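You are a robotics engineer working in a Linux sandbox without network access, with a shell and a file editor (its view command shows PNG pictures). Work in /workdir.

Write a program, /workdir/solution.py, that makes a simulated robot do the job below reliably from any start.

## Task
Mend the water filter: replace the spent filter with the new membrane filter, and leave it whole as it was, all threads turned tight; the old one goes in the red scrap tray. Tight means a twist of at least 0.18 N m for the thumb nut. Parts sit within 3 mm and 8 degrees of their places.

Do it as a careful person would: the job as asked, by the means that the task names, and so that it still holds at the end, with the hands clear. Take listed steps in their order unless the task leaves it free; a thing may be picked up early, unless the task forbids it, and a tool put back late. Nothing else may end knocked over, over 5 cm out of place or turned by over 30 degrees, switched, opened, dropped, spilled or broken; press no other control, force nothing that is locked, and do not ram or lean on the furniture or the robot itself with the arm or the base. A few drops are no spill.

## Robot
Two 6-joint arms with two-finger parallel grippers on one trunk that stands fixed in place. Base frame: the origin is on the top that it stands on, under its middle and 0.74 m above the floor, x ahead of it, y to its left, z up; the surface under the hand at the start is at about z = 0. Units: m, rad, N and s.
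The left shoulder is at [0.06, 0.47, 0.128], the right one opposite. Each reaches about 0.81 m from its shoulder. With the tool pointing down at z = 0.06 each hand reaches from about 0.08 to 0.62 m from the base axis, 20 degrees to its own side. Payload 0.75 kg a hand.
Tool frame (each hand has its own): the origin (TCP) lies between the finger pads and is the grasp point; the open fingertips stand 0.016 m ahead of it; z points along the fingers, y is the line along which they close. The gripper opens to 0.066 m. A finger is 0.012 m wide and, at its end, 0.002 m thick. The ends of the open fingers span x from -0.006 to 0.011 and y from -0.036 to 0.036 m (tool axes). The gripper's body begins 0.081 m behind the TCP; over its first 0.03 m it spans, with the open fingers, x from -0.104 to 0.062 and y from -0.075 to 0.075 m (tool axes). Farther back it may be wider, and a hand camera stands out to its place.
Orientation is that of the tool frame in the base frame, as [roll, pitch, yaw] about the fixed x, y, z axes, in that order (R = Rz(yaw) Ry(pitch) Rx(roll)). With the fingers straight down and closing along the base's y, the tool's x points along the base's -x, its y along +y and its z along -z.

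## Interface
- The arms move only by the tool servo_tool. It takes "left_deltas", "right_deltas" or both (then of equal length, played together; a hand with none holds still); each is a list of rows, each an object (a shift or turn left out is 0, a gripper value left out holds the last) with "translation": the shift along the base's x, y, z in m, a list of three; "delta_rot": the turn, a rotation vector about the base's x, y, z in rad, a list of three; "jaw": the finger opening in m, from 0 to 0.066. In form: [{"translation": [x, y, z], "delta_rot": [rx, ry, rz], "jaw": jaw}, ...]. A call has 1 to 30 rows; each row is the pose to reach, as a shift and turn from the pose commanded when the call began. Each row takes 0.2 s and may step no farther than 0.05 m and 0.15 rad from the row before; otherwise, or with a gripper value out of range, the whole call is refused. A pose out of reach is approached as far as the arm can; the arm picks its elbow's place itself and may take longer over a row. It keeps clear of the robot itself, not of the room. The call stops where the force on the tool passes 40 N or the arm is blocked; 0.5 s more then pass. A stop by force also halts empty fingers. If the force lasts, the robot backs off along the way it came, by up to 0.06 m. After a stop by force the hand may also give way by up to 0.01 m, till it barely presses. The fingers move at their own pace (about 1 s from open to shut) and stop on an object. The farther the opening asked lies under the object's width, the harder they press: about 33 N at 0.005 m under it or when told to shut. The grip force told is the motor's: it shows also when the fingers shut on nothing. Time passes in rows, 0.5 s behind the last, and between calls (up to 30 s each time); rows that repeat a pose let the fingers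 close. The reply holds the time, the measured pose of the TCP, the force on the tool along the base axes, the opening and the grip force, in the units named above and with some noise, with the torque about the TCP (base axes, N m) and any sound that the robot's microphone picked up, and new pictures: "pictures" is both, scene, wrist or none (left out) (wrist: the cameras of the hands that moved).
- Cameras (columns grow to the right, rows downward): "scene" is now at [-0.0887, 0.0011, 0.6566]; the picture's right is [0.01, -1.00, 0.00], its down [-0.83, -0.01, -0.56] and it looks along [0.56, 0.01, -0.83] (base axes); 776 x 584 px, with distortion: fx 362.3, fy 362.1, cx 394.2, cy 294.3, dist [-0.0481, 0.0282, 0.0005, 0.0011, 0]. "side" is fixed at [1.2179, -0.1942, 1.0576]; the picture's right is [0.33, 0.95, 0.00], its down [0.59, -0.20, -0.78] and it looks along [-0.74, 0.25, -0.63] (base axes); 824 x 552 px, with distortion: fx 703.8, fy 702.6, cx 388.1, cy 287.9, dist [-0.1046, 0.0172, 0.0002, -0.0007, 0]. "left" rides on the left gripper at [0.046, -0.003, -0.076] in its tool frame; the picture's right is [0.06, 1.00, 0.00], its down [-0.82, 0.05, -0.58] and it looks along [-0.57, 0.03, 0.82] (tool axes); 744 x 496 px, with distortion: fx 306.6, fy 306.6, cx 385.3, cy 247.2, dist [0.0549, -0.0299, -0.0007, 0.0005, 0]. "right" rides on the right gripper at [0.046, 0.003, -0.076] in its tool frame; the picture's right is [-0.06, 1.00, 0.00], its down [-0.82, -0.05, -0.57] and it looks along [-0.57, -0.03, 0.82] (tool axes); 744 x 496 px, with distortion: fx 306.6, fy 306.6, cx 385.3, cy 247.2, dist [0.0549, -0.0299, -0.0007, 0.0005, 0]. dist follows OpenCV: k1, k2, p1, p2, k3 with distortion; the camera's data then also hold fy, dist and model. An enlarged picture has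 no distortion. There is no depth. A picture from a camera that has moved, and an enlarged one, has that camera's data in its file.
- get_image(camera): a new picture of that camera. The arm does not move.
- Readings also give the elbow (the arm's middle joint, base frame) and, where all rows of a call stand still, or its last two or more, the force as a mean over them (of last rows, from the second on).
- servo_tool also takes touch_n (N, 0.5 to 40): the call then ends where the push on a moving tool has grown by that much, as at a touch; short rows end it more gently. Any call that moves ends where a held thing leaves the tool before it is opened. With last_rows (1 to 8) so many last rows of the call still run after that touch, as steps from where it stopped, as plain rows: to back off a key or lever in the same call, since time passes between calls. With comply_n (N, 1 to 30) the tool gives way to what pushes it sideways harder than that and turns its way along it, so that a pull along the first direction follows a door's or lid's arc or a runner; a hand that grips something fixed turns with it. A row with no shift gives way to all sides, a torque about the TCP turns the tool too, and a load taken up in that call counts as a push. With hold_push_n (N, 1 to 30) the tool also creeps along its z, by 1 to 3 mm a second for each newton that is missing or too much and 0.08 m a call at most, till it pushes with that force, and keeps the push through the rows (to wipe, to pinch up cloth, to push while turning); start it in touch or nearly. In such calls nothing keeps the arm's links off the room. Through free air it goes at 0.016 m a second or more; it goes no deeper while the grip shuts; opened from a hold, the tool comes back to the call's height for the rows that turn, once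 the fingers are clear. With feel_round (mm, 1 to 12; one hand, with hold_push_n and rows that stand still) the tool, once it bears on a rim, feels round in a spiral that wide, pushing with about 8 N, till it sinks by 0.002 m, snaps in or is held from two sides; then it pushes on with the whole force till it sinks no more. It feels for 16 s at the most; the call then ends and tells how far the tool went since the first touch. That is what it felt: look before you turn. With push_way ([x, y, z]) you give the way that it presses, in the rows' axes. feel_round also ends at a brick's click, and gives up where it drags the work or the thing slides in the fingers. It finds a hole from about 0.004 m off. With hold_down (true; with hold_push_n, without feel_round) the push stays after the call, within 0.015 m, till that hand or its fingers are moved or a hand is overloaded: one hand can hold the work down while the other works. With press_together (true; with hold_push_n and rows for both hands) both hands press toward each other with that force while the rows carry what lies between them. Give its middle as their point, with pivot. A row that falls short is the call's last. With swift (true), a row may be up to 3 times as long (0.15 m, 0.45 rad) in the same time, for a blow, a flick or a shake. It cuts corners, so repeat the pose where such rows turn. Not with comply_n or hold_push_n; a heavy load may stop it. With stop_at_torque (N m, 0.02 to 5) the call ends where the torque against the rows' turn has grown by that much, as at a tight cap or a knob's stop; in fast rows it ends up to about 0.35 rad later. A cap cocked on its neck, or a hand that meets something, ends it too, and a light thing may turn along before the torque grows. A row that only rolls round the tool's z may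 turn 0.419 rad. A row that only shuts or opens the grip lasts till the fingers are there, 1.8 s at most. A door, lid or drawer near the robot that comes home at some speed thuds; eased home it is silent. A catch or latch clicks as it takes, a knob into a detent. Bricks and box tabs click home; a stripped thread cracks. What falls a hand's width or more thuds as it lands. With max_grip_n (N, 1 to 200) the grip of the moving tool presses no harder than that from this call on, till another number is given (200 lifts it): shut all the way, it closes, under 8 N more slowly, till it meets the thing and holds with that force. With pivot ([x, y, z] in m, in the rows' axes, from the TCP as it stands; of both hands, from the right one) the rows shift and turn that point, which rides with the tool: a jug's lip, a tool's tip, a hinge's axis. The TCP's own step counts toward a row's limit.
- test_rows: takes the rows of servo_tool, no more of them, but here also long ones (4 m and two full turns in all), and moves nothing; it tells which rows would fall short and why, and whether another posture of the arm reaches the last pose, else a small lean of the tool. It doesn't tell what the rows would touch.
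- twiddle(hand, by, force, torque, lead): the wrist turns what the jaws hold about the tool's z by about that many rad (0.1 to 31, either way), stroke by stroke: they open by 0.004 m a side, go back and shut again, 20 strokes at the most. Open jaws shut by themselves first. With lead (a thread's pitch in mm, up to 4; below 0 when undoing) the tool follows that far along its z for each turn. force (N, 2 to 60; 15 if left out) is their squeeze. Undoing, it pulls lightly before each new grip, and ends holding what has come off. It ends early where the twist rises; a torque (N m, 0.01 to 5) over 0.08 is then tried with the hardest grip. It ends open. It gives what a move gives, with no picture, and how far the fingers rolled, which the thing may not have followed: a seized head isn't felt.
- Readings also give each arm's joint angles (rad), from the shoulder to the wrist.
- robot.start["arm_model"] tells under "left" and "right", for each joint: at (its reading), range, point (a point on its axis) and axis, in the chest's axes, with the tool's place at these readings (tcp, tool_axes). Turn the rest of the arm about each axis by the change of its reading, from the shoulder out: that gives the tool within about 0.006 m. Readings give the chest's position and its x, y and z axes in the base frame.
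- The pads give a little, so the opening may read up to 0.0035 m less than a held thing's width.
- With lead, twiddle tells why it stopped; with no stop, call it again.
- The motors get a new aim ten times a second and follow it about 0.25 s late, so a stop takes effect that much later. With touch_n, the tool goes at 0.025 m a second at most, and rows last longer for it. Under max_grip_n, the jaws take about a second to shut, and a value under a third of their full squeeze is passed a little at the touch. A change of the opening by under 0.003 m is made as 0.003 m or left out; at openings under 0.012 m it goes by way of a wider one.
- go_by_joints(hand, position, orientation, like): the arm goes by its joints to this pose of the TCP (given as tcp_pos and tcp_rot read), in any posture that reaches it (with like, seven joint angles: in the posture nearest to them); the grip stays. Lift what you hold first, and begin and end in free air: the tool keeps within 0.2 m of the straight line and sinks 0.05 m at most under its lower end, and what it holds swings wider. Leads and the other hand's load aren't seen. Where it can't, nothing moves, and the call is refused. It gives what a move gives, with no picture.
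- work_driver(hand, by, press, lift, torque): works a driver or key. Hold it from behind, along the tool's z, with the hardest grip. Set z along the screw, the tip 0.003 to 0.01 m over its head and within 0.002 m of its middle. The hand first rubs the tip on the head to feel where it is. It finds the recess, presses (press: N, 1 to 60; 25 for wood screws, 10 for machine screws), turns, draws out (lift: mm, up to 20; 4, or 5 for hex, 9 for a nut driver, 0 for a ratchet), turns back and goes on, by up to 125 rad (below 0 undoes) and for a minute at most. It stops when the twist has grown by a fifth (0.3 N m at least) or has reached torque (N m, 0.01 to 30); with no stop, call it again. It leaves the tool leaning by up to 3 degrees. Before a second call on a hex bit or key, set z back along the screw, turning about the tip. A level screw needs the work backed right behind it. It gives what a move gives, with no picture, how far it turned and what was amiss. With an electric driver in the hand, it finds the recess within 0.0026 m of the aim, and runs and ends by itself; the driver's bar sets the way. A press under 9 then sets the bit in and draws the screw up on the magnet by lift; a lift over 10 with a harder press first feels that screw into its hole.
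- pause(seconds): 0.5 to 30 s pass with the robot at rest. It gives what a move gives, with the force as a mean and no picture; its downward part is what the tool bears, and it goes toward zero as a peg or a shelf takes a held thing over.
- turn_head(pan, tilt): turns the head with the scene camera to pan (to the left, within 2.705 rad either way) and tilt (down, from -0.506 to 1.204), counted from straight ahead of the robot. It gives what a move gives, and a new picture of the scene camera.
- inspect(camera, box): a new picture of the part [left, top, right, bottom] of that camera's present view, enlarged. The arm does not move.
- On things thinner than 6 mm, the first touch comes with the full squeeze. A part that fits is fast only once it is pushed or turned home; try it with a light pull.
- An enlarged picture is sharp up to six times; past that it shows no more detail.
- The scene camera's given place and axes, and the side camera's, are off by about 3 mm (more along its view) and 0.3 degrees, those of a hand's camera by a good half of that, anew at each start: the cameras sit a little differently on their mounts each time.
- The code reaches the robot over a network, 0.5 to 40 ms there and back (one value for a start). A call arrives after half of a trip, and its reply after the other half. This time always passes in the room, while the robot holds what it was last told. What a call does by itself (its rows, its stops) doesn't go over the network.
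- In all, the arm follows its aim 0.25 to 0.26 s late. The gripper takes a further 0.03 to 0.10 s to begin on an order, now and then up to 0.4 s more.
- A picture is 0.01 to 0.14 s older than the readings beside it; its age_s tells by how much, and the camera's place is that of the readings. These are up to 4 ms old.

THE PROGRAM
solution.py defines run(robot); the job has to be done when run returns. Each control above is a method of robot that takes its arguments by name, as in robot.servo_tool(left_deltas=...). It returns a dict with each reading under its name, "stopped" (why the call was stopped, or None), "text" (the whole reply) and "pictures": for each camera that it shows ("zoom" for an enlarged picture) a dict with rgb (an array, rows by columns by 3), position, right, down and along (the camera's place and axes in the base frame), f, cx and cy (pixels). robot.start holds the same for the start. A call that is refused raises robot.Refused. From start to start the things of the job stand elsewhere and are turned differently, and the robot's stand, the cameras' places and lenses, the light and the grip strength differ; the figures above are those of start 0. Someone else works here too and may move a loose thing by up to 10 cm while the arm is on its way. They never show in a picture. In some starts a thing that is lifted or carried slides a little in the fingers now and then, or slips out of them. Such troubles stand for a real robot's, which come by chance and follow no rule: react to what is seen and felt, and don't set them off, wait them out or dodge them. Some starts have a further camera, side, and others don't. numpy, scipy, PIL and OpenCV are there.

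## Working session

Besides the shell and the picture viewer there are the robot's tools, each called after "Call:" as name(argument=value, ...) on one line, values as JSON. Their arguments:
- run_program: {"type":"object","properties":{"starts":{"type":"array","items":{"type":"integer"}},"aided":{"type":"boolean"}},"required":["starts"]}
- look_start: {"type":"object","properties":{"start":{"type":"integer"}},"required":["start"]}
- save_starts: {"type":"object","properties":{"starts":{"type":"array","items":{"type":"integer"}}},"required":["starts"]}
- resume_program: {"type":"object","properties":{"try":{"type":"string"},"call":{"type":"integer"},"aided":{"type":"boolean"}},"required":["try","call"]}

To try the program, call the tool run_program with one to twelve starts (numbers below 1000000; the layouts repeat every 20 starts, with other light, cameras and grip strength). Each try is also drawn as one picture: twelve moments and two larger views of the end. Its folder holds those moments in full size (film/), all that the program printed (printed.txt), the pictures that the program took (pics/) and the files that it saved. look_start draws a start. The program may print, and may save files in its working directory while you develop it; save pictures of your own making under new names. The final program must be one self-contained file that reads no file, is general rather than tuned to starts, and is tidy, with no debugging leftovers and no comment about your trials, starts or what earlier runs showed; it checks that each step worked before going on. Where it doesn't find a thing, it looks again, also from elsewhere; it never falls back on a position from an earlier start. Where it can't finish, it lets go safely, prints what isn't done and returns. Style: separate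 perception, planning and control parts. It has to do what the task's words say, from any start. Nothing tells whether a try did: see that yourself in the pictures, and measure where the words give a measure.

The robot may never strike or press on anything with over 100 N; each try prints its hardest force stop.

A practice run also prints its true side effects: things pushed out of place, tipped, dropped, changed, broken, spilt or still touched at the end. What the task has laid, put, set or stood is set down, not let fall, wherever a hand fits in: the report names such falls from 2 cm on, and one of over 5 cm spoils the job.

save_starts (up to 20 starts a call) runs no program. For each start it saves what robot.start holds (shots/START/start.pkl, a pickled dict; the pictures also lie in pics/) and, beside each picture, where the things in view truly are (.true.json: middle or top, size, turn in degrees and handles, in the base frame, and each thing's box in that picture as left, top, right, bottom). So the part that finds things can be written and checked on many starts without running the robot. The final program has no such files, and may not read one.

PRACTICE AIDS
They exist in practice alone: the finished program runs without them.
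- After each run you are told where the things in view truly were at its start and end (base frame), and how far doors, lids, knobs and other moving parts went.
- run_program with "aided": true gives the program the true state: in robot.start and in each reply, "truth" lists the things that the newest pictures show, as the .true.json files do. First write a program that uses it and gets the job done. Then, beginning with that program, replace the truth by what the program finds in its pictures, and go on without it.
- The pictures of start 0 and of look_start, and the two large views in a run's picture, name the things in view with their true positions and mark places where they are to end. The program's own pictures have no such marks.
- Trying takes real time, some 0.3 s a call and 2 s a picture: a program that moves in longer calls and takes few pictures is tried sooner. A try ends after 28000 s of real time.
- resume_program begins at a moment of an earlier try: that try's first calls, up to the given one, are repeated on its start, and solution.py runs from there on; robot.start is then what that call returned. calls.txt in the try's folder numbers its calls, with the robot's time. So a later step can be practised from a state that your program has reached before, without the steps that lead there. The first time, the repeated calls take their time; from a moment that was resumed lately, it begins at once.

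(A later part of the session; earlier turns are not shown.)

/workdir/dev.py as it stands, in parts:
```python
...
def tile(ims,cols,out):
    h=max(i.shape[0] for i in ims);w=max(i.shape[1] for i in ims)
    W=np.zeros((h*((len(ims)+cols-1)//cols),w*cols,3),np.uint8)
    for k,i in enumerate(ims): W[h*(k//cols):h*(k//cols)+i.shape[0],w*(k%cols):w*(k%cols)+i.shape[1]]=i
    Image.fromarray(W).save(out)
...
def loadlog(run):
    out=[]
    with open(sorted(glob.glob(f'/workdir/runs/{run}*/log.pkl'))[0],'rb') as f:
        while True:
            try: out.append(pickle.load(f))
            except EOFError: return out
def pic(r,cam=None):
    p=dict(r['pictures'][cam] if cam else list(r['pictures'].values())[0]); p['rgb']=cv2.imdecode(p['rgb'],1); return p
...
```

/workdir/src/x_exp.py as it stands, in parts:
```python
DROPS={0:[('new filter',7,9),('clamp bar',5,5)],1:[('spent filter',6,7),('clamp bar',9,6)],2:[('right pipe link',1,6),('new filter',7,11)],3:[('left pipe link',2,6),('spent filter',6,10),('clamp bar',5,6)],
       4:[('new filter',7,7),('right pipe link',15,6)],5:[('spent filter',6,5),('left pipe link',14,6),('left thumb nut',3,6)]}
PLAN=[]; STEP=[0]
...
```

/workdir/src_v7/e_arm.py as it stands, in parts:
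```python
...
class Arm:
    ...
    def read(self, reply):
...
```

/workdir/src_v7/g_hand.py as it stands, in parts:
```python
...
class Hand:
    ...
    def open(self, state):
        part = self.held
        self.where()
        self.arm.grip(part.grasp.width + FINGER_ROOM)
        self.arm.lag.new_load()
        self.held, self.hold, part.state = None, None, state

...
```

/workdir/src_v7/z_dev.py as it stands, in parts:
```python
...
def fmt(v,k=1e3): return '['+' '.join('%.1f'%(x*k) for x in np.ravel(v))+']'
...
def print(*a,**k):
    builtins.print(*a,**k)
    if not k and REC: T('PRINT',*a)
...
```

```bash
cd /workdir && for r in 2101 2104 2117; do echo == $r; grep -B14 "!! servo_tool stopped.*force" runs/019_start$r/trace.txt | sed 's/right pipe link\|left pipe link/L/g' | cut -c1-150; done
```

```text
== 2101
#517 t810 r move [-0.9 -58.5 201.2] miss [0.4 -0.9 2.5][0.4 0.0 -0.1]
#518 t810 r look True 0.90/446 corr [-0.1 0.1 0.2][-0.0 0.0 -0.0] | new filter err[-0.5 -0.2 -0.5] z23.0 tilt 0.1/0 yaw 2.0/0 1.00/1; green filter err
#526 t817 r settle [0.5 -0.7 2.3][0.5 0.1 -0.1] -> [0.6 -0.4 0.2][0.4 -0.2 -0.1]
#527 t818 r push -3.0 moved [0.1 1.3 -6.2][-0.8 0.5 -0.0] [-0.7 -57.5 197.3] F [-7.4, -15.1, -6.0] w 0.0115
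#528 t819 r push -3.0 moved [0.7 1.3 -4.4][-0.4 0.2 -0.0] [0.1 -56.3 192.9] F [-1.7, -5.5, 2.0] w 0.0115
#529 t819 r look True 0.93/481 corr [-0.2 -0.0 -0.1][0.0 0.0 0.0] | L err[-0.4 -0.2 0.1] z165.1 tilt 1.2/1 yaw 0.6/0 0.80/76; hold [0.3 -0.1 0.2][0.3 
#530 t820 r move [0.5 -56.1 187.3] miss [-0.7 -1.0 0.4][0.1 -0.2 -0.1]
#531 t822 r push -4.0 moved [0.3 -0.0 -0.2][0.0 -0.1 -0.1] [0.8 -56.1 187.1] F [-0.4, -1.1, 9.7] w 0.0115
#532 t823 r push -6.0 moved [0.1 0.0 -0.1][0.0 0.0 0.0] [0.9 -56.1 187.0] F [-4.4, -6.1, 10.3] w 0.0115
#533 t824 r push -8.0 moved [0.1 0.4 -0.7][-0.0 0.1 -0.0] [1.0 -55.7 186.3] F [1.2, 0.4, 20.9] w 0.0115
#534 t825 r push -10.0 moved [0.3 -0.2 -0.5][-0.1 -0.0 0.1] [1.3 -55.9 185.8] F [3.5, 3.8, 26.0] w 0.0115
#535 t826 r push -12.0 moved [0.2 -0.5 -0.1][-0.1 0.1 0.0] [1.5 -56.4 185.6] F [-8.4, -16.8, 15.2] w 0.0115
#536 t827 r push -14.0 moved [0.0 0.0 -0.0][-0.1 -0.0 0.0] [1.5 -56.3 185.6] F [-0.2, 1.6, 30.3] w 0.0115
#537 t828 r push -17.0 moved [0.0 0.0 -0.0][0.0 0.1 -0.0] [1.5 -56.3 185.6] F [-4.3, -6.1, 29.3] w 0.0115
#538 t830      !! servo_tool stopped in row 3 (right hand): the force on the tool passed its limit at 40 N (the readings are from after the stop); the
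== 2104
#441 t660 l look True 0.91/138 corr [0.1 0.1 0.1][0.0 -0.0 0.0] | L err[-1.1 -1.7 -0.2] z52.8 tilt 0.4/0 yaw -179.4/180 0.87/122; hold [0.0 -0.0 0.1][
#443 t671 l go [-1.8 62.1 224.5] miss [1.6 -0.7 -0.0][0.2 -0.2 0.3] q [ 1.04  0.55  0.79  0.07  1.64 -0.56] lean 10
#444 t671 l look True 0.87/357 corr [0.3 0.4 -0.1][-0.1 -0.1 0.1] | white filter err[-0.6 -0.4 -0.5] z23.0 tilt 0.0/0 yaw 0.3/0 0.94/31; blue filter e
#445 t673 l move [0.3 60.9 200.3] miss [-0.9 1.0 3.0][-0.6 -0.1 0.1]
#446 t673 l look True 0.85/351 corr [0.1 -0.1 -0.1][-0.1 0.1 0.1] | white filter err[-0.6 -0.2 -0.5] z23.0 tilt 0.1/0 yaw 0.2/0 1.00/28; blue filter e
#449 t678 l settle [-0.9 1.0 3.2][-0.5 -0.2 0.0] -> [-0.5 -0.2 -1.3][-0.5 -0.0 0.1]
#450 t679 l push -3.0 moved [0.8 -1.2 -9.1][0.7 0.5 -0.0] [0.8 60.9 195.5] F [-1.6, 2.3, 2.1] w 0.0118
#451 t680 l push -3.0 moved [0.9 -1.1 -8.4][0.6 0.4 0.1] [1.7 59.8 187.2] F [4.2, -8.5, 10.5] w 0.0118
#452 t680 l look True 0.87/390 corr [0.1 0.4 0.0][0.0 -0.1 0.0] | L err[-0.5 1.0 -0.1] z159.9 tilt 1.5/2 yaw 0.4/0 0.78/101; hold [-0.1 -0.2 0.0][0.3 
#453 t681 l push -4.0 moved [0.4 -0.8 -1.2][-0.1 -0.1 -0.1] [1.6 59.8 186.0] F [2.9, -6.9, 16.4] w 0.0118
#454 t682 l push -4.0 moved [0.1 -0.0 -0.2][0.3 0.1 -0.0] [1.7 59.8 185.8] F [-6.1, 8.4, 8.7] w 0.0118
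#455 t683 l push -6.0 moved [-0.2 0.3 -0.8][0.3 0.1 -0.1] [1.5 60.1 185.0] F [-5.7, 8.7, 11.9] w 0.0118
#456 t684 l push -8.0 moved [-0.0 0.1 -0.1][0.1 0.0 -0.0] [1.5 60.2 184.9] F [1.8, -4.2, 23.7] w 0.0118
#457 t686 l push -10.0 moved [0.0 -0.1 0.0][0.0 -0.2 0.0] [1.5 60.2 185.0] F [-3.7, 4.6, 21.2] w 0.0118
#458 t687      !! servo_tool stopped in row 3 (left hand): the force on the tool passed its limit at 40 N (the readings are from after the stop); the 
== 2117
#554 t1137 r move [-0.4 -60.2 202.6] miss [-0.1 -0.3 0.5][0.0 0.0 -0.1]
#555 t1137 r look True 0.95/454 corr [-0.2 0.2 -0.0][-0.0 0.0 0.0] | new filter err[0.1 -0.2 -0.5] z23.0 tilt 0.1/0 yaw 1.6/-1 0.00/0; green filter er
#555 t1137 r settle [0.2 -0.4 0.6][0.1 -0.0 -0.2] -> [0.2 -0.4 0.6][0.1 -0.0 -0.2]
#556 t1138 r push -3.0 moved [0.1 1.2 -6.1][-0.5 0.3 0.0] [-0.5 -58.9 196.4] F [-3.0, -4.4, 0.6] w 0.0116
#557 t1140 r push -3.0 moved [0.6 0.9 -5.5][-0.5 0.3 0.0] [0.0 -58.0 191.0] F [-3.1, -5.9, -1.1] w 0.0116
#558 t1140 r look True 0.97/486 corr [0.1 -0.0 0.1][0.0 0.0 -0.0] | L err[0.6 -0.1 -0.1] z163.9 tilt 0.8/1 yaw 0.9/1 0.90/85; hold [-0.5 0.3 -0.1][-0.
#559 t1141 r push -4.0 moved [0.6 0.5 -4.5][-0.4 0.2 0.0] [0.8 -57.8 186.5] F [-7.0, -10.9, 0.0] w 0.0116
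#560 t1142 r push -4.0 moved [0.3 0.5 -0.7][0.1 -0.1 -0.0] [1.1 -57.3 185.8] F [6.4, 9.6, 16.3] w 0.0116
#561 t1143 r push -6.0 moved [0.0 0.1 -0.2][0.1 -0.1 -0.0] [1.1 -57.2 185.6] F [1.7, 1.9, 16.1] w 0.0116
#562 t1144 r push -8.0 moved [0.2 -0.1 -1.1][-0.1 0.1 0.1] [1.3 -57.3 184.5] F [4.3, 5.4, 22.5] w 0.0116
#563 t1145 r push -10.0 moved [-0.0 -0.1 -0.1][-0.1 -0.0 0.0] [1.3 -57.4 184.4] F [6.1, 7.2, 29.1] w 0.0116
#564 t1147 r push -12.0 moved [-0.1 -0.0 -0.0][0.0 -0.0 0.0] [1.2 -57.4 184.4] F [2.7, 3.7, 31.1] w 0.0116
#565 t1148 r push -14.0 moved [-0.0 0.1 -0.1][0.0 -0.0 -0.0] [1.2 -57.3 184.2] F [2.2, 3.7, 34.4] w 0.0116
#566 t1149 r push -17.0 moved [-0.1 0.0 -0.0][-0.0 -0.0 0.1] [1.1 -57.3 184.2] F [-3.0, -5.6, 32.0] w 0.0116
#567 t1150      !! servo_tool stopped in row 3 (right hand): the force on the tool passed its limit at 40 N (the readings are from after the stop); th
```

```bash
cd /workdir && export OMP_NUM_THREADS=1; awk '/===== 3/{p=1} p' runs/019_start2113/trace.txt | sed 's/left thumb nut/N/g' | cut -c1-175 | awk 'NR>14 && NR<50'; cat > t62.py <<'E'
exec(open('/workdir/relook.py').read().split("if __name__")[0])
L={l[0]:l for l in loadlog('019_start2113')}
for n in list(range(74,93)):
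    l=L[n]; q=l[4]; print(n,l[2],q['left_tcp_pos'],q['left_force'],q['left_joint angles'],(l[3].get('left_deltas') or [{}])[-1].get('translation') and fmt(l[3]['left_deltas'][-1]['translation']), q['text'][:0])
print(L[80][4]['text'][:600])
tile([Image.fromarray(pic(L[n][4])['rgb']) for n in (74,93,111,196)],2,'v/a.png')
E
python3 t62.py
```

```text
#112 t148 l grip (0,) moved [0.4 0.2 0.2][0.1 -0.3 -0.1] w 0.0281
#113 t151 l wind -2.90 lag -11.9 Tz -0.05 twist -0.118 moved [0.3 -1.3 0.7] [2.4 149.8 182.8] w 0.0281
#114 t152 l push 5.0 moved [-0.1 -0.0 0.0][-0.0 -0.0 -0.0] [2.3 149.8 182.8] F [4.9, -1.4, -5.2] w 0.0281
#116 t154 l grip (0.045399999999999996,) moved [-0.0 0.0 -0.0][0.0 0.0 -0.0] w 0.0452
#118 t156 l settle [-2.4 0.2 -3.1][-0.1 0.5 0.0] -> [0.3 -0.4 0.6][-0.5 -0.7 0.6]
#119 t160 l wind 2.90 lag 23.8 Tz 0.32 twist 0.245 moved [0.3 -1.4 4.6] [0.0 149.0 183.7] w 0.0452
#120 t160 l look False 0.27/241 corr [0.0 0.0 0.0][0.0 0.0 0.0] | N err[46.9 -0.1 -6.3] z159.2 tilt 0.0/16 0.01/1;
#128 t170 l settle [0.0 1.2 -4.0][1.1 -0.3 -0.0] -> [-1.7 -0.2 -3.4][-0.2 -0.5 -1.7]
#130 t172 l grip (0,) moved [0.8 -0.9 -0.1][-0.2 -0.2 0.1] w 0.0
#132 t174 l grip (0.045399999999999996,) moved [9.5 8.6 0.5][1.0 -0.8 0.5] w 0.0441
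#132 t174 PRINT While trying to unscrew the N: the N is not in the fingers.
#133 t175 l move [5.3 157.9 226.0] miss [6.2 -0.7 2.6][-0.4 -0.6 0.7]
#135 t187 l go [-31.7 374.0 297.7] miss [-0.1 -0.1 2.3][-0.4 -0.9 0.5] q [ 0.51 -0.48  1.82  0.    1.8   0.5 ] lean 1
#138 t187    find True fitted N:-
#138 t187    recovered
#139 t192 l go [-1.7 147.2 218.8] miss [0.9 3.0 4.9][-0.4 -0.7 0.8] q [1.   0.1  1.51 0.01 1.54 0.99] lean 1
#140 t192 l look True 0.81/642 corr [1.3 0.1 -0.5][-0.1 0.1 0.0] | N err[1.7 0.9 -0.1] z158.4 tilt 0.0/0 0.86/57;
#141 t194 l move [-2.4 149.8 197.7] miss [1.5 0.2 -2.3][0.3 0.0 0.3]
#142 t194 l look True 0.79/630 corr [0.2 0.1 -0.1][-0.0 0.1 -0.0] | N err[1.8 0.9 0.2] z158.7 tilt 0.0/0 0.82/69;
#142 t194 l settle [1.4 0.1 -2.0][0.3 -0.1 0.3] -> [1.4 0.1 -2.0][0.3 -0.1 0.3]
#143 t195 l move [-2.0 149.5 181.5] miss [1.2 0.6 -2.4][-0.1 -0.3 0.1]
#151 t203 l settle [1.2 0.6 -2.4][-0.1 -0.3 0.1] -> [1.0 0.7 -2.5][-0.3 0.2 0.4]
#159 t210 l settle [0.5 0.7 -2.5][-0.3 0.2 0.0] -> [0.3 0.6 -2.5][-0.4 0.1 0.2]
#160 t213 l wind 2.90 lag 4.5 Tz 0.06 twist 0.014 moved [6.8 2.8 0.3] [5.2 152.2 181.9] w 0.0456
#161 t213 l look True 0.84/736 corr [1.0 -0.6 0.2][0.1 0.2 0.0] | N err[1.0 0.5 0.4] z158.9 tilt 0.0/0 0.82/75;
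#169 t221 l settle [-7.4 -1.5 -2.8][-0.6 -0.0 -0.0] -> [-1.1 0.8 -2.3][-0.1 -0.4 0.1]
#170 t221 l look True 0.86/750 corr [0.2 -0.0 0.3][0.1 -0.0 0.0] | N err[1.1 0.3 0.6] z159.1 tilt 0.0/0 0.84/84;
#178 t228 l settle [-1.2 0.9 -2.3][-0.1 -0.4 0.0] -> [-1.0 0.7 -2.1][-0.2 -0.5 0.2]
#180 t230 l grip (0,) moved [2.0 1.2 0.4][0.1 -0.1 0.1] w 0.0285
#181 t234 l wind -2.90 lag -15.8 Tz -0.07 twist -0.152 moved [-0.1 -1.3 1.0] [2.2 149.2 183.1] w 0.0285
#182 t235 l push 5.0 moved [-0.1 0.0 -0.0][-0.0 -0.0 0.1] [2.1 149.2 183.1] F [4.2, -7.3, -2.8] w 0.0285
#184 t237 l grip (0.045399999999999996,) moved [0.0 0.0 -0.1][-0.0 0.0 -0.0] w 0.0456
#185 t238 l settle [-2.9 0.7 -2.3][-0.2 -0.3 0.0] -> [-1.4 0.4 -0.9][-0.3 -0.3 0.2]
#186 t242 l wind 2.90 lag 25.0 Tz 0.38 twist 0.277 moved [6.3 -1.9 4.0] [6.9 147.7 185.6] w 0.046
#187 t242 l look False 0.30/267 corr [0.0 0.0 0.0][0.0 0.0 0.0] | N err[38.4 1.0 -6.3] z160.2 tilt 0.0/13 0.00/0;Traceback (most recent call last):
  File "/workdir/t62.py", line 4, in <module>
    l=L[n]; q=l[4]; print(n,l[2],q['left_tcp_pos'],q['left_force'],q['left_joint angles'],(l[3].get('left_deltas') or [{}])[-1].get('translation') and fmt(l[3]['left_deltas'][-1]['translation']), q['text'][:0])
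                                 ~^^^^^^^^^^^^^^^^
KeyError: 'left_tcp_pos'
```

```bash
cd /workdir && export OMP_NUM_THREADS=1; cat > t62.py <<'E'
exec(open('/workdir/relook.py').read().split("if __name__")[0])
L={l[0]:l for l in loadlog('019_start2113')}
for n in list(range(73,93)):
    l=L[n]; q=l[4]
    if 'left_tcp_pos' in q: print(n,l[2],q['left_tcp_pos'],q['left_force'],q['left_joint angles'],(l[3].get('left_deltas') or [{}])[-1].get('translation') and fmt(l[3]['left_deltas'][-1]['translation']))
print(L[80][4]['text'][:700])
tile([Image.fromarray(pic(L[n][4])['rgb']) for n in (74,93,111,120)],2,'v/a.png')
E
python3 t62.py; grep -A22 "def pushing" src/e_arm.py
```

```text
73 servo_tool [0.2703, 0.1446, 0.1859] [0.1, -2.6, 5.8] [0.997, 0.094, 0.0, 1.595, 0.0, 1.442, 1.002] [-1.2 1.8 -31.7]
75 servo_tool [0.2709, 0.144, 0.1727] [1.2, -4.0, 14.4] [0.997, 0.101, 0.0, 1.63, 0.0, 1.396, 1.0] [-0.1 -0.1 -16.0]
76 servo_tool [0.2709, 0.144, 0.1727] [0.1, 2.2, 7.3] [0.997, 0.101, 0.0, 1.63, 0.0, 1.396, 1.0] [-0.2 -0.6 1.0]
77 servo_tool [0.2709, 0.1442, 0.1727] [-3.4, 6.6, 6.1] [0.998, 0.101, 0.0, 1.63, -0.002, 1.398, 1.002] [0.3 0.7 -3.1]
78 servo_tool [0.2709, 0.1441, 0.1727] [-2.1, 2.7, 8.9] [0.998, 0.101, 0.0, 1.63, -0.002, 1.398, 1.002] [-0.3 0.2 0.0]
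79 servo_tool [0.2709, 0.1442, 0.1727] [-3.8, 6.0, 5.2] [0.998, 0.101, 0.0, 1.63, -0.003, 1.398, 1.002] [0.0 0.7 0.0]
80 servo_tool [0.2709, 0.1441, 0.1729] [-5.0, 7.4, 6.4] [1.0, 0.106, 0.0, 1.625, -0.007, 1.407, 1.004] [0.3 0.4 -0.0]
81 servo_tool [0.2709, 0.1439, 0.1728] [3.3, -5.8, 13.6] [1.0, 0.101, 0.0, 1.632, -0.005, 1.396, 1.002] [-0.0 -0.4 5.4]
82 servo_tool [0.2709, 0.144, 0.1727] [-3.3, 1.4, 10.0] [1.0, 0.101, 0.0, 1.632, -0.005, 1.396, 1.002] [1.0 -0.4 -4.7]
83 servo_tool [0.2709, 0.1441, 0.1727] [-4.7, 5.0, 9.3] [0.998, 0.101, 0.0, 1.63, -0.003, 1.4, 1.002] [0.1 0.8 -3.1]
84 servo_tool [0.271, 0.144, 0.1727] [-6.9, 9.2, 8.6] [0.998, 0.103, 0.0, 1.628, -0.002, 1.4, 1.002] [-0.6 -1.3 0.6]
85 servo_tool [0.271, 0.144, 0.1727] [-5.7, 9.0, 9.6] [0.998, 0.105, 0.0, 1.627, -0.002, 1.403, 1.002] [-0.8 -0.3 -3.1]
86 servo_tool [0.2709, 0.144, 0.1726] [4.8, -7.1, 15.6] [0.998, 0.098, 0.0, 1.634, -0.003, 1.391, 1.002] [-0.2 1.3 8.2]
87 servo_tool [0.271, 0.1441, 0.1726] [-5.6, 6.0, 8.8] [0.997, 0.098, 0.0, 1.635, 0.0, 1.391, 1.0] [0.7 -0.7 -5.3]
88 servo_tool [0.271, 0.1443, 0.1726] [-4.9, 7.0, 11.2] [0.997, 0.099, 0.0, 1.632, 0.0, 1.395, 1.0] [-0.9 0.4 -3.1]
89 servo_tool [0.271, 0.1441, 0.1726] [-2.9, 6.0, 11.9] [0.995, 0.101, 0.0, 1.632, 0.002, 1.396, 0.998] [-0.6 -0.4 -0.0]
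90 servo_tool [0.271, 0.1442, 0.1727] [-5.0, 7.0, 9.7] [0.995, 0.105, 0.0, 1.627, 0.002, 1.403, 0.998] [0.4 0.5 0.0]
91 servo_tool [0.271, 0.1439, 0.1727] [3.9, -6.4, 17.2] [0.995, 0.103, 0.0, 1.628, 0.003, 1.398, 0.998] [-0.6 -0.3 6.4]
92 servo_tool [0.2712, 0.1439, 0.1727] [-2.6, 3.5, 0.9] [0.995, 0.103, 0.0, 1.628, 0.002, 1.398, -2.89] [0.7 -1.6 5.2]
clock: 117.2
left_tcp_pos: [0.2709, 0.1441, 0.1729]
left_tcp_rot: [-3.14, 0.009, -3.138]
left_force: [-5.0, 7.4, 6.4]
left_torque: [-0.62, -0.08, 0.01]
left_grip_width: 0.046
left_gripper_force: 0.6
left_joint angles: [1.0, 0.106, 0.0, 1.625, -0.007, 1.407, 1.004]
left_elbow: [0.1091, 0.3939, 0.42]
right_tcp_pos: [0.2393, -0.3704, 0.3031]
right_tcp_rot: [-3.135, 0.036, -3.093]
right_force: [-1.3, -1.5, -0.2]
right_torque: [0.03, -0.01, 0.01]
right_grip_width: 0.0315
right_gripper_force: 0.1
right_joint angles: [0.529, -0.492, 0.0, 1.785, -0.023, 1.819, 0.473]
right_elbow: [-0.017, -0.5148, 0.4211]
left joints allow a turn about the tool's z of: [4.014, -1.92]
chest position: [-0.0, -0.0001, 
    def pushing(self, force):
        """The aim at which the tool pushes with this force. The shoulder drives and the other joints brace;
        the soft forearm does not for a light force, since in free air it would swing the tool aside."""
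        strain = self.chain.forward(self.joints)[1][:3, :6].T @ force / STIFFNESS
        strain[FOREARM] *= norm(force) > 3.5
        return self.aim_for(self.joints, np.eye(6)[SHOULDER] * np.sign(strain)) + strain

    def push(self, force):
        """Builds up a force. Where nothing resists, the tool moves on by about 2 mm for each newton."""
        start, aim = self.pushing(force * 1e-3), self.pushing(force)
        self.play([(start + aim) / 2, aim, aim])

    def before_push(self, place, depth):
        """From where a push of this depth, which swings the arm about its shoulder, brings a load to a place."""
        tool, slopes = self.chain.forward(self.joints)
        arc = slopes[:, SHOULDER].copy()
        arc[:3] += np.cross(arc[3:], (place - tool)[:3, 3])
        return nudged(place, arc * depth / arc[2])

    def grip(self, width):
        """Takes the strain off the joints and moves the fingers."""
        rest = self.aim_for(self.joints)
        if np.abs(rest - self.aim).max() > 2e-3:Traceback (most recent call last):
  File "/workdir/t62.py", line 7, in <module>
    tile([Image.fromarray(pic(L[n][4])['rgb']) for n in (74,93,111,120)],2,'v/a.png')
                          ~~~^^^^^^^^^
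  File "<string>", line 58, in pic
IndexError: list index out of range
```

```bash
cd /workdir && export OMP_NUM_THREADS=1; sed -i 's/(74,93,111,120)/(74,93,102,120)/' t62.py; python3 t62.py >/dev/null; ls runs/019_start2113/film
```

```text
00_0s.png
01_20s.png
02_37s.png
03_63s.png
04_90s.png
05_115s.png
06_155s.png
07_187s.png
08_220s.png
09_274s.png
10_324s.png
11_373s.pngTraceback (most recent call last):
  File "/workdir/t62.py", line 7, in <module>
    tile([Image.fromarray(pic(L[n][4])['rgb']) for n in (74,93,102,120)],2,'v/a.png')
    ~~~~^^^^^^^^^^^^^^^^^^^^^^^^^^^^^^^^^^^^^^^^^^^^^^^^^^^^^^^^^^^^^^^^^^^^^^^^^^^^^
  File "<string>", line 46, in tile
  File "<string>", line 46, in <genexpr>
AttributeError: 'Image' object has no attribute 'shape'. Did you mean: 'save'?
```

```bash
cd /workdir && export OMP_NUM_THREADS=1; sed -i "s/Image.fromarray(pic(L\[n\]\[4\])\['rgb'\])/pic(L[n][4])['rgb']/" t62.py; python3 t62.py >/dev/null
```

```text
(no output)
```

View /workdir/v/a.png

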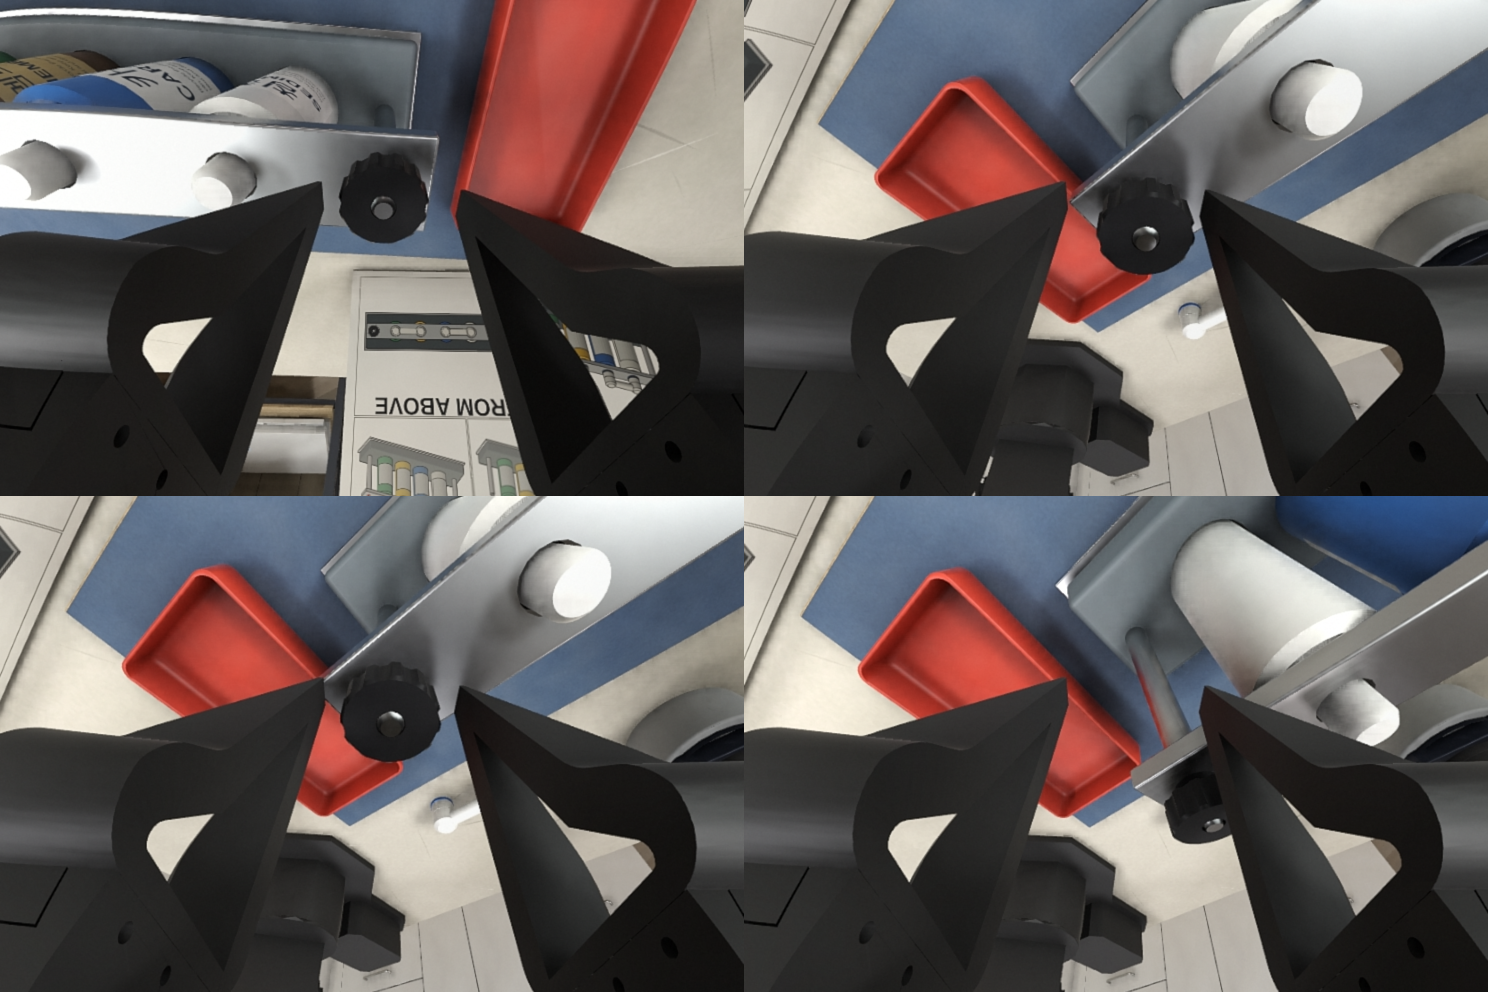

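```bash
cd /workdir; ls; wc -l src/*.py; cat build.sh; ls runs | tail -30
```

```text
H.py
__pycache__
ba.py
build.sh
ck
dev.py
f1.py
f2.py
fl1.py
fl2.py
fl3.py
fl4.py
kin0.py
mc.py
mc2.py
mc3.py
mc4.py
mc5.py
mc6.py
mc7.py
mock.py
mont.py
pd1.py
pd2.py
pics
plot.py
relook.py
rl2.py
runs
shots
sl.py
solution.py
src
src_old
src_v1
src_v2
src_v3
src_v4
src_v5
src_v6
src_v7
start0
t1.py
t10.py
t11.py
t12.py
t13.py
t14.py
t15.py
t16.py
t17.py
t18.py
t19.py
t2.py
t20.py
t21.py
t22.py
t23.py
t24.py
t25.py
t26.py
t27.py
t28.py
t3.py
t30.py
t31.py
t32.py
t33.py
t34.py
t4.py
t40.py
t41.py
t42.py
t43.py
t44.py
t45.py
t46.py
t47.py
t48.py
t49.py
t5.py
t50.py
t51.py
t52.py
t53.py
t54.py
t55.py
t56.py
t57.py
t6.py
t60.py
t61.py
t62.py
t7.py
t8.py
t9.py
v
wb1.py
wb2.py
wb3.py
   247 src/a_geom.py
   128 src/b_kit.py
   348 src/c_vision.py
   362 src/d_scene.py
   344 src/e_arm.py
   244 src/f_plan.py
   335 src/g_hand.py
   403 src/h_job.py
    11 src/i_run.py
    34 src/x_exp.py
   101 src/z_dev.py
  2557 total
#!/bin/bash
# build.sh dev [until] | final
cd /workdir/src; cat a_geom.py b_kit.py c_vision.py d_scene.py e_arm.py f_plan.py g_hand.py h_job.py > ../solution.py
if [ "$1" = dev ]; then cat z_dev.py $3 >> ../solution.py; printf "def run(robot): dev_run(robot,${2:-99})\n" >> ../solution.py; else cat i_run.py >> ../solution.py; fi
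python3 -m py_compile ../solution.py
014_start69
014_start70
014_start73
014_start74
014_start76
014_start97
018_start78
018_start79
018_start80
018_start81
018_start82
018_start83
018_start84
018_start85
018_start86
018_start87
018_start88
018_start89
019_start2100
019_start2101
019_start2102
019_start2103
019_start2104
019_start2105
019_start2112
019_start2113
019_start2114
019_start2115
019_start2116
019_start2117
```

```bash
cd /workdir; cat src/e_arm.py
```

```text
# ======================================================================================
# Control: the soft arms. Their readings are corrected by what the hand cameras show
# ======================================================================================

JOINTS = [0, 1, 3, 4, 5, 6]
BASE, SHOULDER, ELBOW, FOREARM, WRIST, ROLL = range(6)
STIFFNESS = np.array([45.0, 125.0, 225.0, 10.0, 37.0, 10.0])
# The elbow's bend: the least on any move, on the planned way, and at a planned grip
LEAST_BEND, FAIR_BEND, EASY_BEND = 0.25, 0.45, 0.65
LEAST_WRIST, ROLL_RANGE = 0.35, 2.9
WIDE_OPEN, ROW_TIME, MOST_ROWS = 0.066, 0.2, 30


class Trouble(Exception):
    """A step that did not work."""


class Chain:
    """The joints of one arm, with what is wrong in them: joint zeros, link lengths and a local rest."""

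    SPREAD = np.r_[[3 * DEG] * 6, [5 * MM] * 3, [1.5 * MM] * 9, [0.7 * MM] * 3, [0.15 * DEG] * 3]
    LOCAL = slice(18, 24)

    def __init__(self, model, chest, sign):
        self.sign = sign
        self.zero = np.array(model["at"])[JOINTS]
        self.limits = np.array(model["range"])[JOINTS]
        self.points = apply(chest, np.array(model["point"])[JOINTS])
        self.axes = unit(np.array(model["axis"])[JOINTS]) @ chest[:3, :3].T
        self.tool = chest @ pose(model["tcp"], Rotation.from_matrix(np.array(model["tool_axes"]).T).as_matrix())
        self.errors = np.zeros(len(self.SPREAD))
        self.cover = np.diag(self.SPREAD ** 2)

    def forward(self, joints, true=True):
        """The tool's pose, and how it changes with each error (the first six: with each joint)."""
        errors = self.errors if true else np.zeros_like(self.errors)
        rotation, shift = np.eye(3), errors[6:9].copy()
        points, axes, links = [], [], [rotation]
        for number, angle in enumerate(joints + errors[:6] - self.zero):
            points.append(rotation @ self.points[number] + shift)
            axes.append(rotation @ self.axes[number])
            rotation = rotation @ turn(self.axes[number] * angle)
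            shift = points[-1] - rotation @ self.points[number]
            if number in (1, 2, 5):
                shift = shift + rotation @ errors[6 + 3 * len(links):9 + 3 * len(links)]
                links.append(rotation)
        tool = pose(shift, rotation) @ self.tool
        axes = np.array(axes)
        slopes = np.hstack([np.vstack([np.cross(axes, tool[:3, 3] - points).T, axes.T]),
                            np.vstack([np.hstack(links), np.zeros((3, 12))]), np.eye(6)])
        return nudged(tool, errors[self.LOCAL]), slopes

    def solve(self, goal, joints):
        """The joint angles near the given ones that put the tool at the goal, or None."""
        for _ in range(25):
            tool, slopes = self.forward(joints)
            miss, slopes = difference(goal, tool), slopes[:, :6]
            if norm(miss) < 2e-6:
                return joints
            step = np.linalg.solve(slopes.T @ slopes + 1e-6 * np.eye(6), slopes.T @ miss)
            joints = joints + step * min(1.0, 0.35 / np.abs(step).max())
        return None

    def posture(self, goal, near=None, bend=LEAST_BEND):
        """Comfortable joint angles for a goal, or None."""
        if near is None:
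            azimuth = np.arctan2(*(goal[:3, 3] - self.points[BASE])[1::-1])
            near = np.array([-self.sign * azimuth, 0.3, 1.1, 0, 1.5, self.sign * wrapped(heading_of(goal) - azimuth)])
        joints = self.solve(goal, near)
        if joints is None or joints[ELBOW] < bend or joints[WRIST] < LEAST_WRIST:
            return None
        return joints if self.in_range(joints, 0.05) else None

    def in_range(self, joints, margin=0.0):
        return bool(np.all((joints >= self.limits[:, 0] + margin) & (joints <= self.limits[:, 1] - margin)))

    def line(self, start, joints, goal, count):
        """Poses and joint angles along a straight line, eased in and out; None if out of reach."""
        last = self.posture(goal, joints if norm(difference(goal, start)[3:]) < 0.5 else None)
        last = self.posture(goal) if last is None else last
        if last is None:
            return None
        spin = self.sign * (last[ROLL] - joints[ROLL] - last[BASE] + joints[BASE])
        spin += wrapped(yaw_of(goal[:3, :3] @ start[:3, :3].T) - spin)
        tip = turn_vector(turn(-EZ * spin) @ goal[:3, :3] @ start[:3, :3].T)
        path = []
        for share in np.sin(np.linspace(0, np.pi / 2, count + 1)[1:]) ** 2:
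            tool = pose(start[:3, 3] + share * (goal - start)[:3, 3],
                        turn(EZ * spin * share) @ turn(tip * share) @ start[:3, :3])
            found = self.solve(tool, path[-1][1] if path else joints)
            if found is None or not self.in_range(found):
                return None
            path.append((tool, found))
        return path

    def travel(self, joints_moved):
        """The local rest is forgotten as the arm leaves the place where it was seen."""
        keep = np.ones(len(self.errors))
        keep[self.LOCAL] = np.exp(-0.03 - 1.5 * norm(joints_moved[:5]) - 0.4 * abs(joints_moved[5]))
        self.errors = self.errors * keep
        self.cover = self.cover * np.outer(keep, keep) + np.diag((1 - keep ** 2) * self.SPREAD ** 2)

    def doubt(self, joints):
        """How far the tool may be from where it is believed, as a covariance."""
        slopes = self.forward(joints)[1]
        return slopes @ self.cover @ slopes.T

    def distrust(self):
        """What has been learnt may be wrong."""
        self.cover = self.cover + np.diag((0.25 * self.SPREAD) ** 2)

    def learn(self, joints, seen, cover):
        """Takes in that, all told, the tool is at this pose, with this covariance."""
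        doubt = self.doubt(joints)
        gain = self.cover @ self.forward(joints)[1].T @ np.linalg.inv(doubt)
        for _ in range(4):
            self.errors = self.errors + gain @ difference(seen, self.forward(joints)[0])
        self.cover = self.cover + gain @ (cover - doubt) @ gain.T
        self.cover = (self.cover + self.cover.T) / 2


class Lag:
    """How far the joints stay behind their aims: by a sag under load, and by friction against their way."""

    SAG = np.array([0, 0.049, 0.018, 0, 0, 0])
    FRICTION = np.array([2.5, 18.5, 5.5, 1.5, 3.3, 3.0]) * 1e-3
    SCATTER = np.array([1.5, 2.0, 3.0, 2.2, 2.3, 2.4]) * 1e-3
    DRIFT = np.array([0.1, 1.0, 0.5, 0.5, 0.5, 0.2]) * 1e-3

    def __init__(self):
        self.bias, self.friction = np.zeros(6), self.FRICTION.copy()
        self.cover = np.array([np.diag([4 * drift, 0.25 * friction]) ** 2
                               for drift, friction in zip(self.DRIFT, self.FRICTION)])

    @staticmethod
    def loaded(slopes):
        """The shoulder's friction grows with its lever."""
        return np.r_[1, 0.11 + abs(slopes[2, SHOULDER]) / 0.47, 1, 1, 1, 1]

    def expected(self, slopes, way):
        return self.SAG * slopes[2, :6] + self.bias + self.friction * self.loaded(slopes) * way

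    def new_load(self):
        self.cover[:, 0, 0] += (5 * self.DRIFT) ** 2

    def learn(self, slopes, way, surprise):
        """Takes in by how much the joints that moved stayed further behind than expected."""
        for joint in np.flatnonzero((way != 0) & (np.abs(surprise) < 0.03)):
            cover = self.cover[joint] + np.diag([self.DRIFT[joint], 0.03 * self.FRICTION[joint]]) ** 2
            row = np.array([1, (way * self.loaded(slopes))[joint]])
            gain = cover @ row / (row @ cover @ row + self.SCATTER[joint] ** 2)
            self.bias[joint] += gain[0] * surprise[joint]
            self.friction[joint] = max(self.friction[joint] + gain[1] * surprise[joint], 0)
            self.cover[joint] = cover - np.outer(gain, row @ cover)


class Arm:
    """Moves one hand. Poses are true ones; the joints' lag and wanted forces are fed forward."""

    def __init__(self, robot, side, arms):
        self.robot, self.side, self.arms = robot, side, arms
        arms.append(self)
        self.sign = 1 if side == "left" else -1
        chest = pose(robot.start["chest position"], np.array(robot.start["chest axes"]).T)
        self.chain = Chain(robot.start["arm_model"][side], chest, self.sign)
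        self.lag = Lag()
        self.heard = ""
        self.joints = np.array(robot.start[f"{side}_joint angles"])[JOINTS]
        self.read(robot.start)
        self.aim, self.anchored = self.joints.copy(), False

    @property
    def pose(self):
        return self.chain.forward(self.joints)[0]

    def told(self, joints):
        return self.chain.forward(joints, true=False)[0]

    def read(self, reply):
        value = lambda name: np.array(reply[f"{self.side}_{name}"], float)
        told = pose(value("tcp_pos"), Rotation.from_euler("xyz", value("tcp_rot")).as_matrix())
        joints = self.blend(told, value("joint angles")[JOINTS])
        self.chain.travel(joints - self.joints)
        self.joints = joints
        self.torque = value("torque")
        self.width = float(value("grip_width"))
        self.heard += str(reply.get("heard") or "")

    def call(self, tool, aim, **arguments):
        """Runs a tool that leaves the motors at this aim. A stop on the way changes the aims of all arms."""
        try:
            reply = tool(**arguments)
        except self.robot.Refused as refusal:
            raise Trouble(f"a move of the {self.side} arm was refused: {refusal}") from refusal
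        self.read(reply)
        self.aim = aim
        if reply.get("stopped"):
            for arm in self.arms:
                arm.aim, arm.anchored = arm.aim_for(arm.joints), False
            raise Trouble(f"the {self.side} arm was {reply['stopped']}")

    def blend(self, told, joints):
        """The joint angles that suit both the told pose and the coarser told angles."""
        tool, slopes = self.chain.forward(joints, true=False)
        weights = np.r_[1, 1, 1, 0.15, 0.15, 0.15]
        slopes = slopes[:, :6] * weights[:, None]
        miss = difference(told, tool) * weights
        return joints + np.linalg.solve(slopes.T @ slopes + 0.05 ** 2 * np.eye(6), slopes.T @ miss)

    def aim_for(self, joints, way=0.0):
        return joints + self.lag.expected(self.chain.forward(joints)[1], way)

    def anchor(self):
        """Gives the motors a known aim, from which all later rows count. The hand must be in free air."""
        aim = self.aim_for(self.joints)
        told = self.told(aim)
        self.call(self.robot.go_by_joints, aim, hand=self.side, position=told[:3, 3].tolist(),
                  orientation=Rotation.from_matrix(told[:3, :3]).as_euler("xyz").tolist(),
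                  like=np.insert(aim, 2, 0).tolist())
        self.anchored = True

    def play(self, aims, jaw=None):
        """Sends joint aims to the motors as rows of tool poses, in steps that the rows allow."""
        steps = []
        for last, aim in zip([self.aim] + aims, aims):
            step = difference(self.told(aim), self.told(last))
            if np.abs(aim - last)[:ROLL].max() < 1e-9:
                count = abs(aim - last)[ROLL] / 0.41
            else:
                count = max(norm(step[:3]) / 0.045, norm(step[3:]) / 0.135, abs(aim - last)[ROLL] / 0.2)
            count = max(int(np.ceil(count)), 1)
            steps += [last + (aim - last) * (k + 1) / count for k in range(count)]
        for batch in np.array_split(steps, -(-len(steps) // MOST_ROWS)):
            base = self.told(self.aim)
            rows = [difference(self.told(aim), base) for aim in batch]
            rows = [{"translation": row[:3].tolist(), "delta_rot": row[3:].tolist()} for row in rows]
            if jaw is not None:
                rows[0]["jaw"] = float(np.clip(jaw, 0, WIDE_OPEN))
            self.call(self.robot.servo_tool, batch[-1], **{f"{self.side}_deltas": rows})

    def follow(self, path, jaw=None, free=True, insist=0.0):
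        """Runs through joint angles; each aim leads by the friction of the joints that move.
        A joint that has not yielded to its present lead keeps up to 'insist' more of it."""
        aims, reached, way = [], self.joints, np.zeros(6)
        for joints in path:
            moving = np.abs(joints - reached) > 6e-4
            way = np.where(moving, np.sign(joints - reached), way)
            reached = np.where(moving, joints, reached)
            more = np.clip(way * (self.aim - self.aim_for(self.joints, way)), 0, insist) if insist else 0
            aims.append(self.aim_for(reached, way) + way * more)
        before = self.joints
        self.play(aims + aims[-1:], jaw)
        if free and self.anchored:
            slopes = self.chain.forward(self.joints)[1]
            surprise = self.aim - self.joints - self.lag.expected(slopes, way)
            self.lag.learn(slopes, way * (np.abs(self.joints - before) > 2e-3), surprise)

    def path_to(self, goal, speed, start=None):
        """Poses and joint angles, one for each row, along a straight line from (pose, joints) to the goal."""
        tool, joints = start or (self.pose, self.joints)
        last = self.chain.posture(goal)
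        swing = max(norm(difference(goal, tool)[3:]), 0 if last is None else abs(last - joints)[ROLL])
        count = int(np.ceil(max(norm((goal - tool)[:3, 3]) / (speed * ROW_TIME), swing / 0.1, 1)))
        return self.chain.line(tool, joints, goal, count + (count > 1))

    def move(self, goal, speed=0.05, free=True):
        path = self.path_to(goal, speed)
        if path is None:
            raise Trouble(f"the {self.side} hand cannot reach {goal[:3, 3].round(3)}")
        self.follow([joints for _, joints in path], free=free)

    def miss(self, goal, point, tolerance):
        """How far a point of the tool and its axes are from the goal, in tolerances, and the slopes of that."""
        tool, slopes = self.chain.forward(self.joints)
        slopes = slopes[:, :6].copy()
        slopes[:3] += np.cross(slopes[3:].T, tool[:3, :3] @ point).T
        return difference(goal @ pose(point), tool @ pose(point)) / tolerance, slopes / tolerance[:, None]

    def settle(self, goal, point, tolerance):
        """Small corrections, by as few joints as will do, till a point of the tool is where the goal has it."""
        for attempt in range(8):
            miss, slopes = self.miss(goal, point, tolerance)
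            if max(norm(miss[:2]), abs(miss[2]), norm(miss[3:5]), abs(miss[5])) < 1:
                return
            choices = []
            for used in itertools.product((0, 1), repeat=6):
                columns = slopes * used
                step = np.linalg.solve(columns.T @ columns + np.eye(6) / 0.05 ** 2, columns.T @ miss)
                scatter = np.sum((columns * Lag.SCATTER) ** 2)
                choices.append((norm(miss - columns @ step) ** 2 + 0.5 * scatter + 1e3 * (not any(used)), step))
            self.follow([self.joints + min(choices, key=lambda choice: choice[0])[1]], insist=0.008 * (attempt > 0))

    def pushing(self, force):
        """The aim at which the tool pushes with this force. The shoulder drives and the other joints brace;
        the soft forearm does not for a light force, since in free air it would swing the tool aside."""
        strain = self.chain.forward(self.joints)[1][:3, :6].T @ force / STIFFNESS
        strain[FOREARM] *= norm(force) > 3.5
        return self.aim_for(self.joints, np.eye(6)[SHOULDER] * np.sign(strain)) + strain

    def push(self, force):
        """Builds up a force. Where nothing resists, the tool moves on by about 2 mm for each newton."""
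        start, aim = self.pushing(force * 1e-3), self.pushing(force)
        self.play([(start + aim) / 2, aim, aim])

    def before_push(self, place, depth):
        """From where a push of this depth, which swings the arm about its shoulder, brings a load to a place."""
        tool, slopes = self.chain.forward(self.joints)
        arc = slopes[:, SHOULDER].copy()
        arc[:3] += np.cross(arc[3:], (place - tool)[:3, 3])
        return nudged(place, arc * depth / arc[2])

    def grip(self, width):
        """Takes the strain off the joints and moves the fingers."""
        rest = self.aim_for(self.joints)
        if np.abs(rest - self.aim).max() > 2e-3:
            self.play([rest])
        self.play([self.aim], width)

    @property
    def winding(self):
        """The angle of the last joint; it grows as the tool turns clockwise, seen from above."""
        return -self.sign * self.joints[ROLL]

    def wind(self, winding, force=np.zeros(3), dwell=0):
        """Turns the last joint alone while the tool pushes with a force, and stays there for some rows."""
        start = self.pushing(force)
        self.play([start] + [np.r_[start[:ROLL], -self.sign * winding]] * (1 + dwell))

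    def twist(self):
        """The clockwise torque on what the fingers hold, by the motor's torque and by the joint's lag."""
        lag = self.sign * (self.joints - self.aim)[ROLL] * STIFFNESS[ROLL]
        return (lag + self.torque[2]) / 2 - self.lag.friction[ROLL] * STIFFNESS[ROLL]


def pointing_down(heading):
    """A tool rotation with the fingers straight down. At heading 0 the hand's camera looks ahead."""
    return turn(EZ * heading) @ np.diag([-1.0, 1.0, -1.0])


def heading_of(tool):
    return float(np.arctan2(-tool[0, 1], tool[1, 1]))
```

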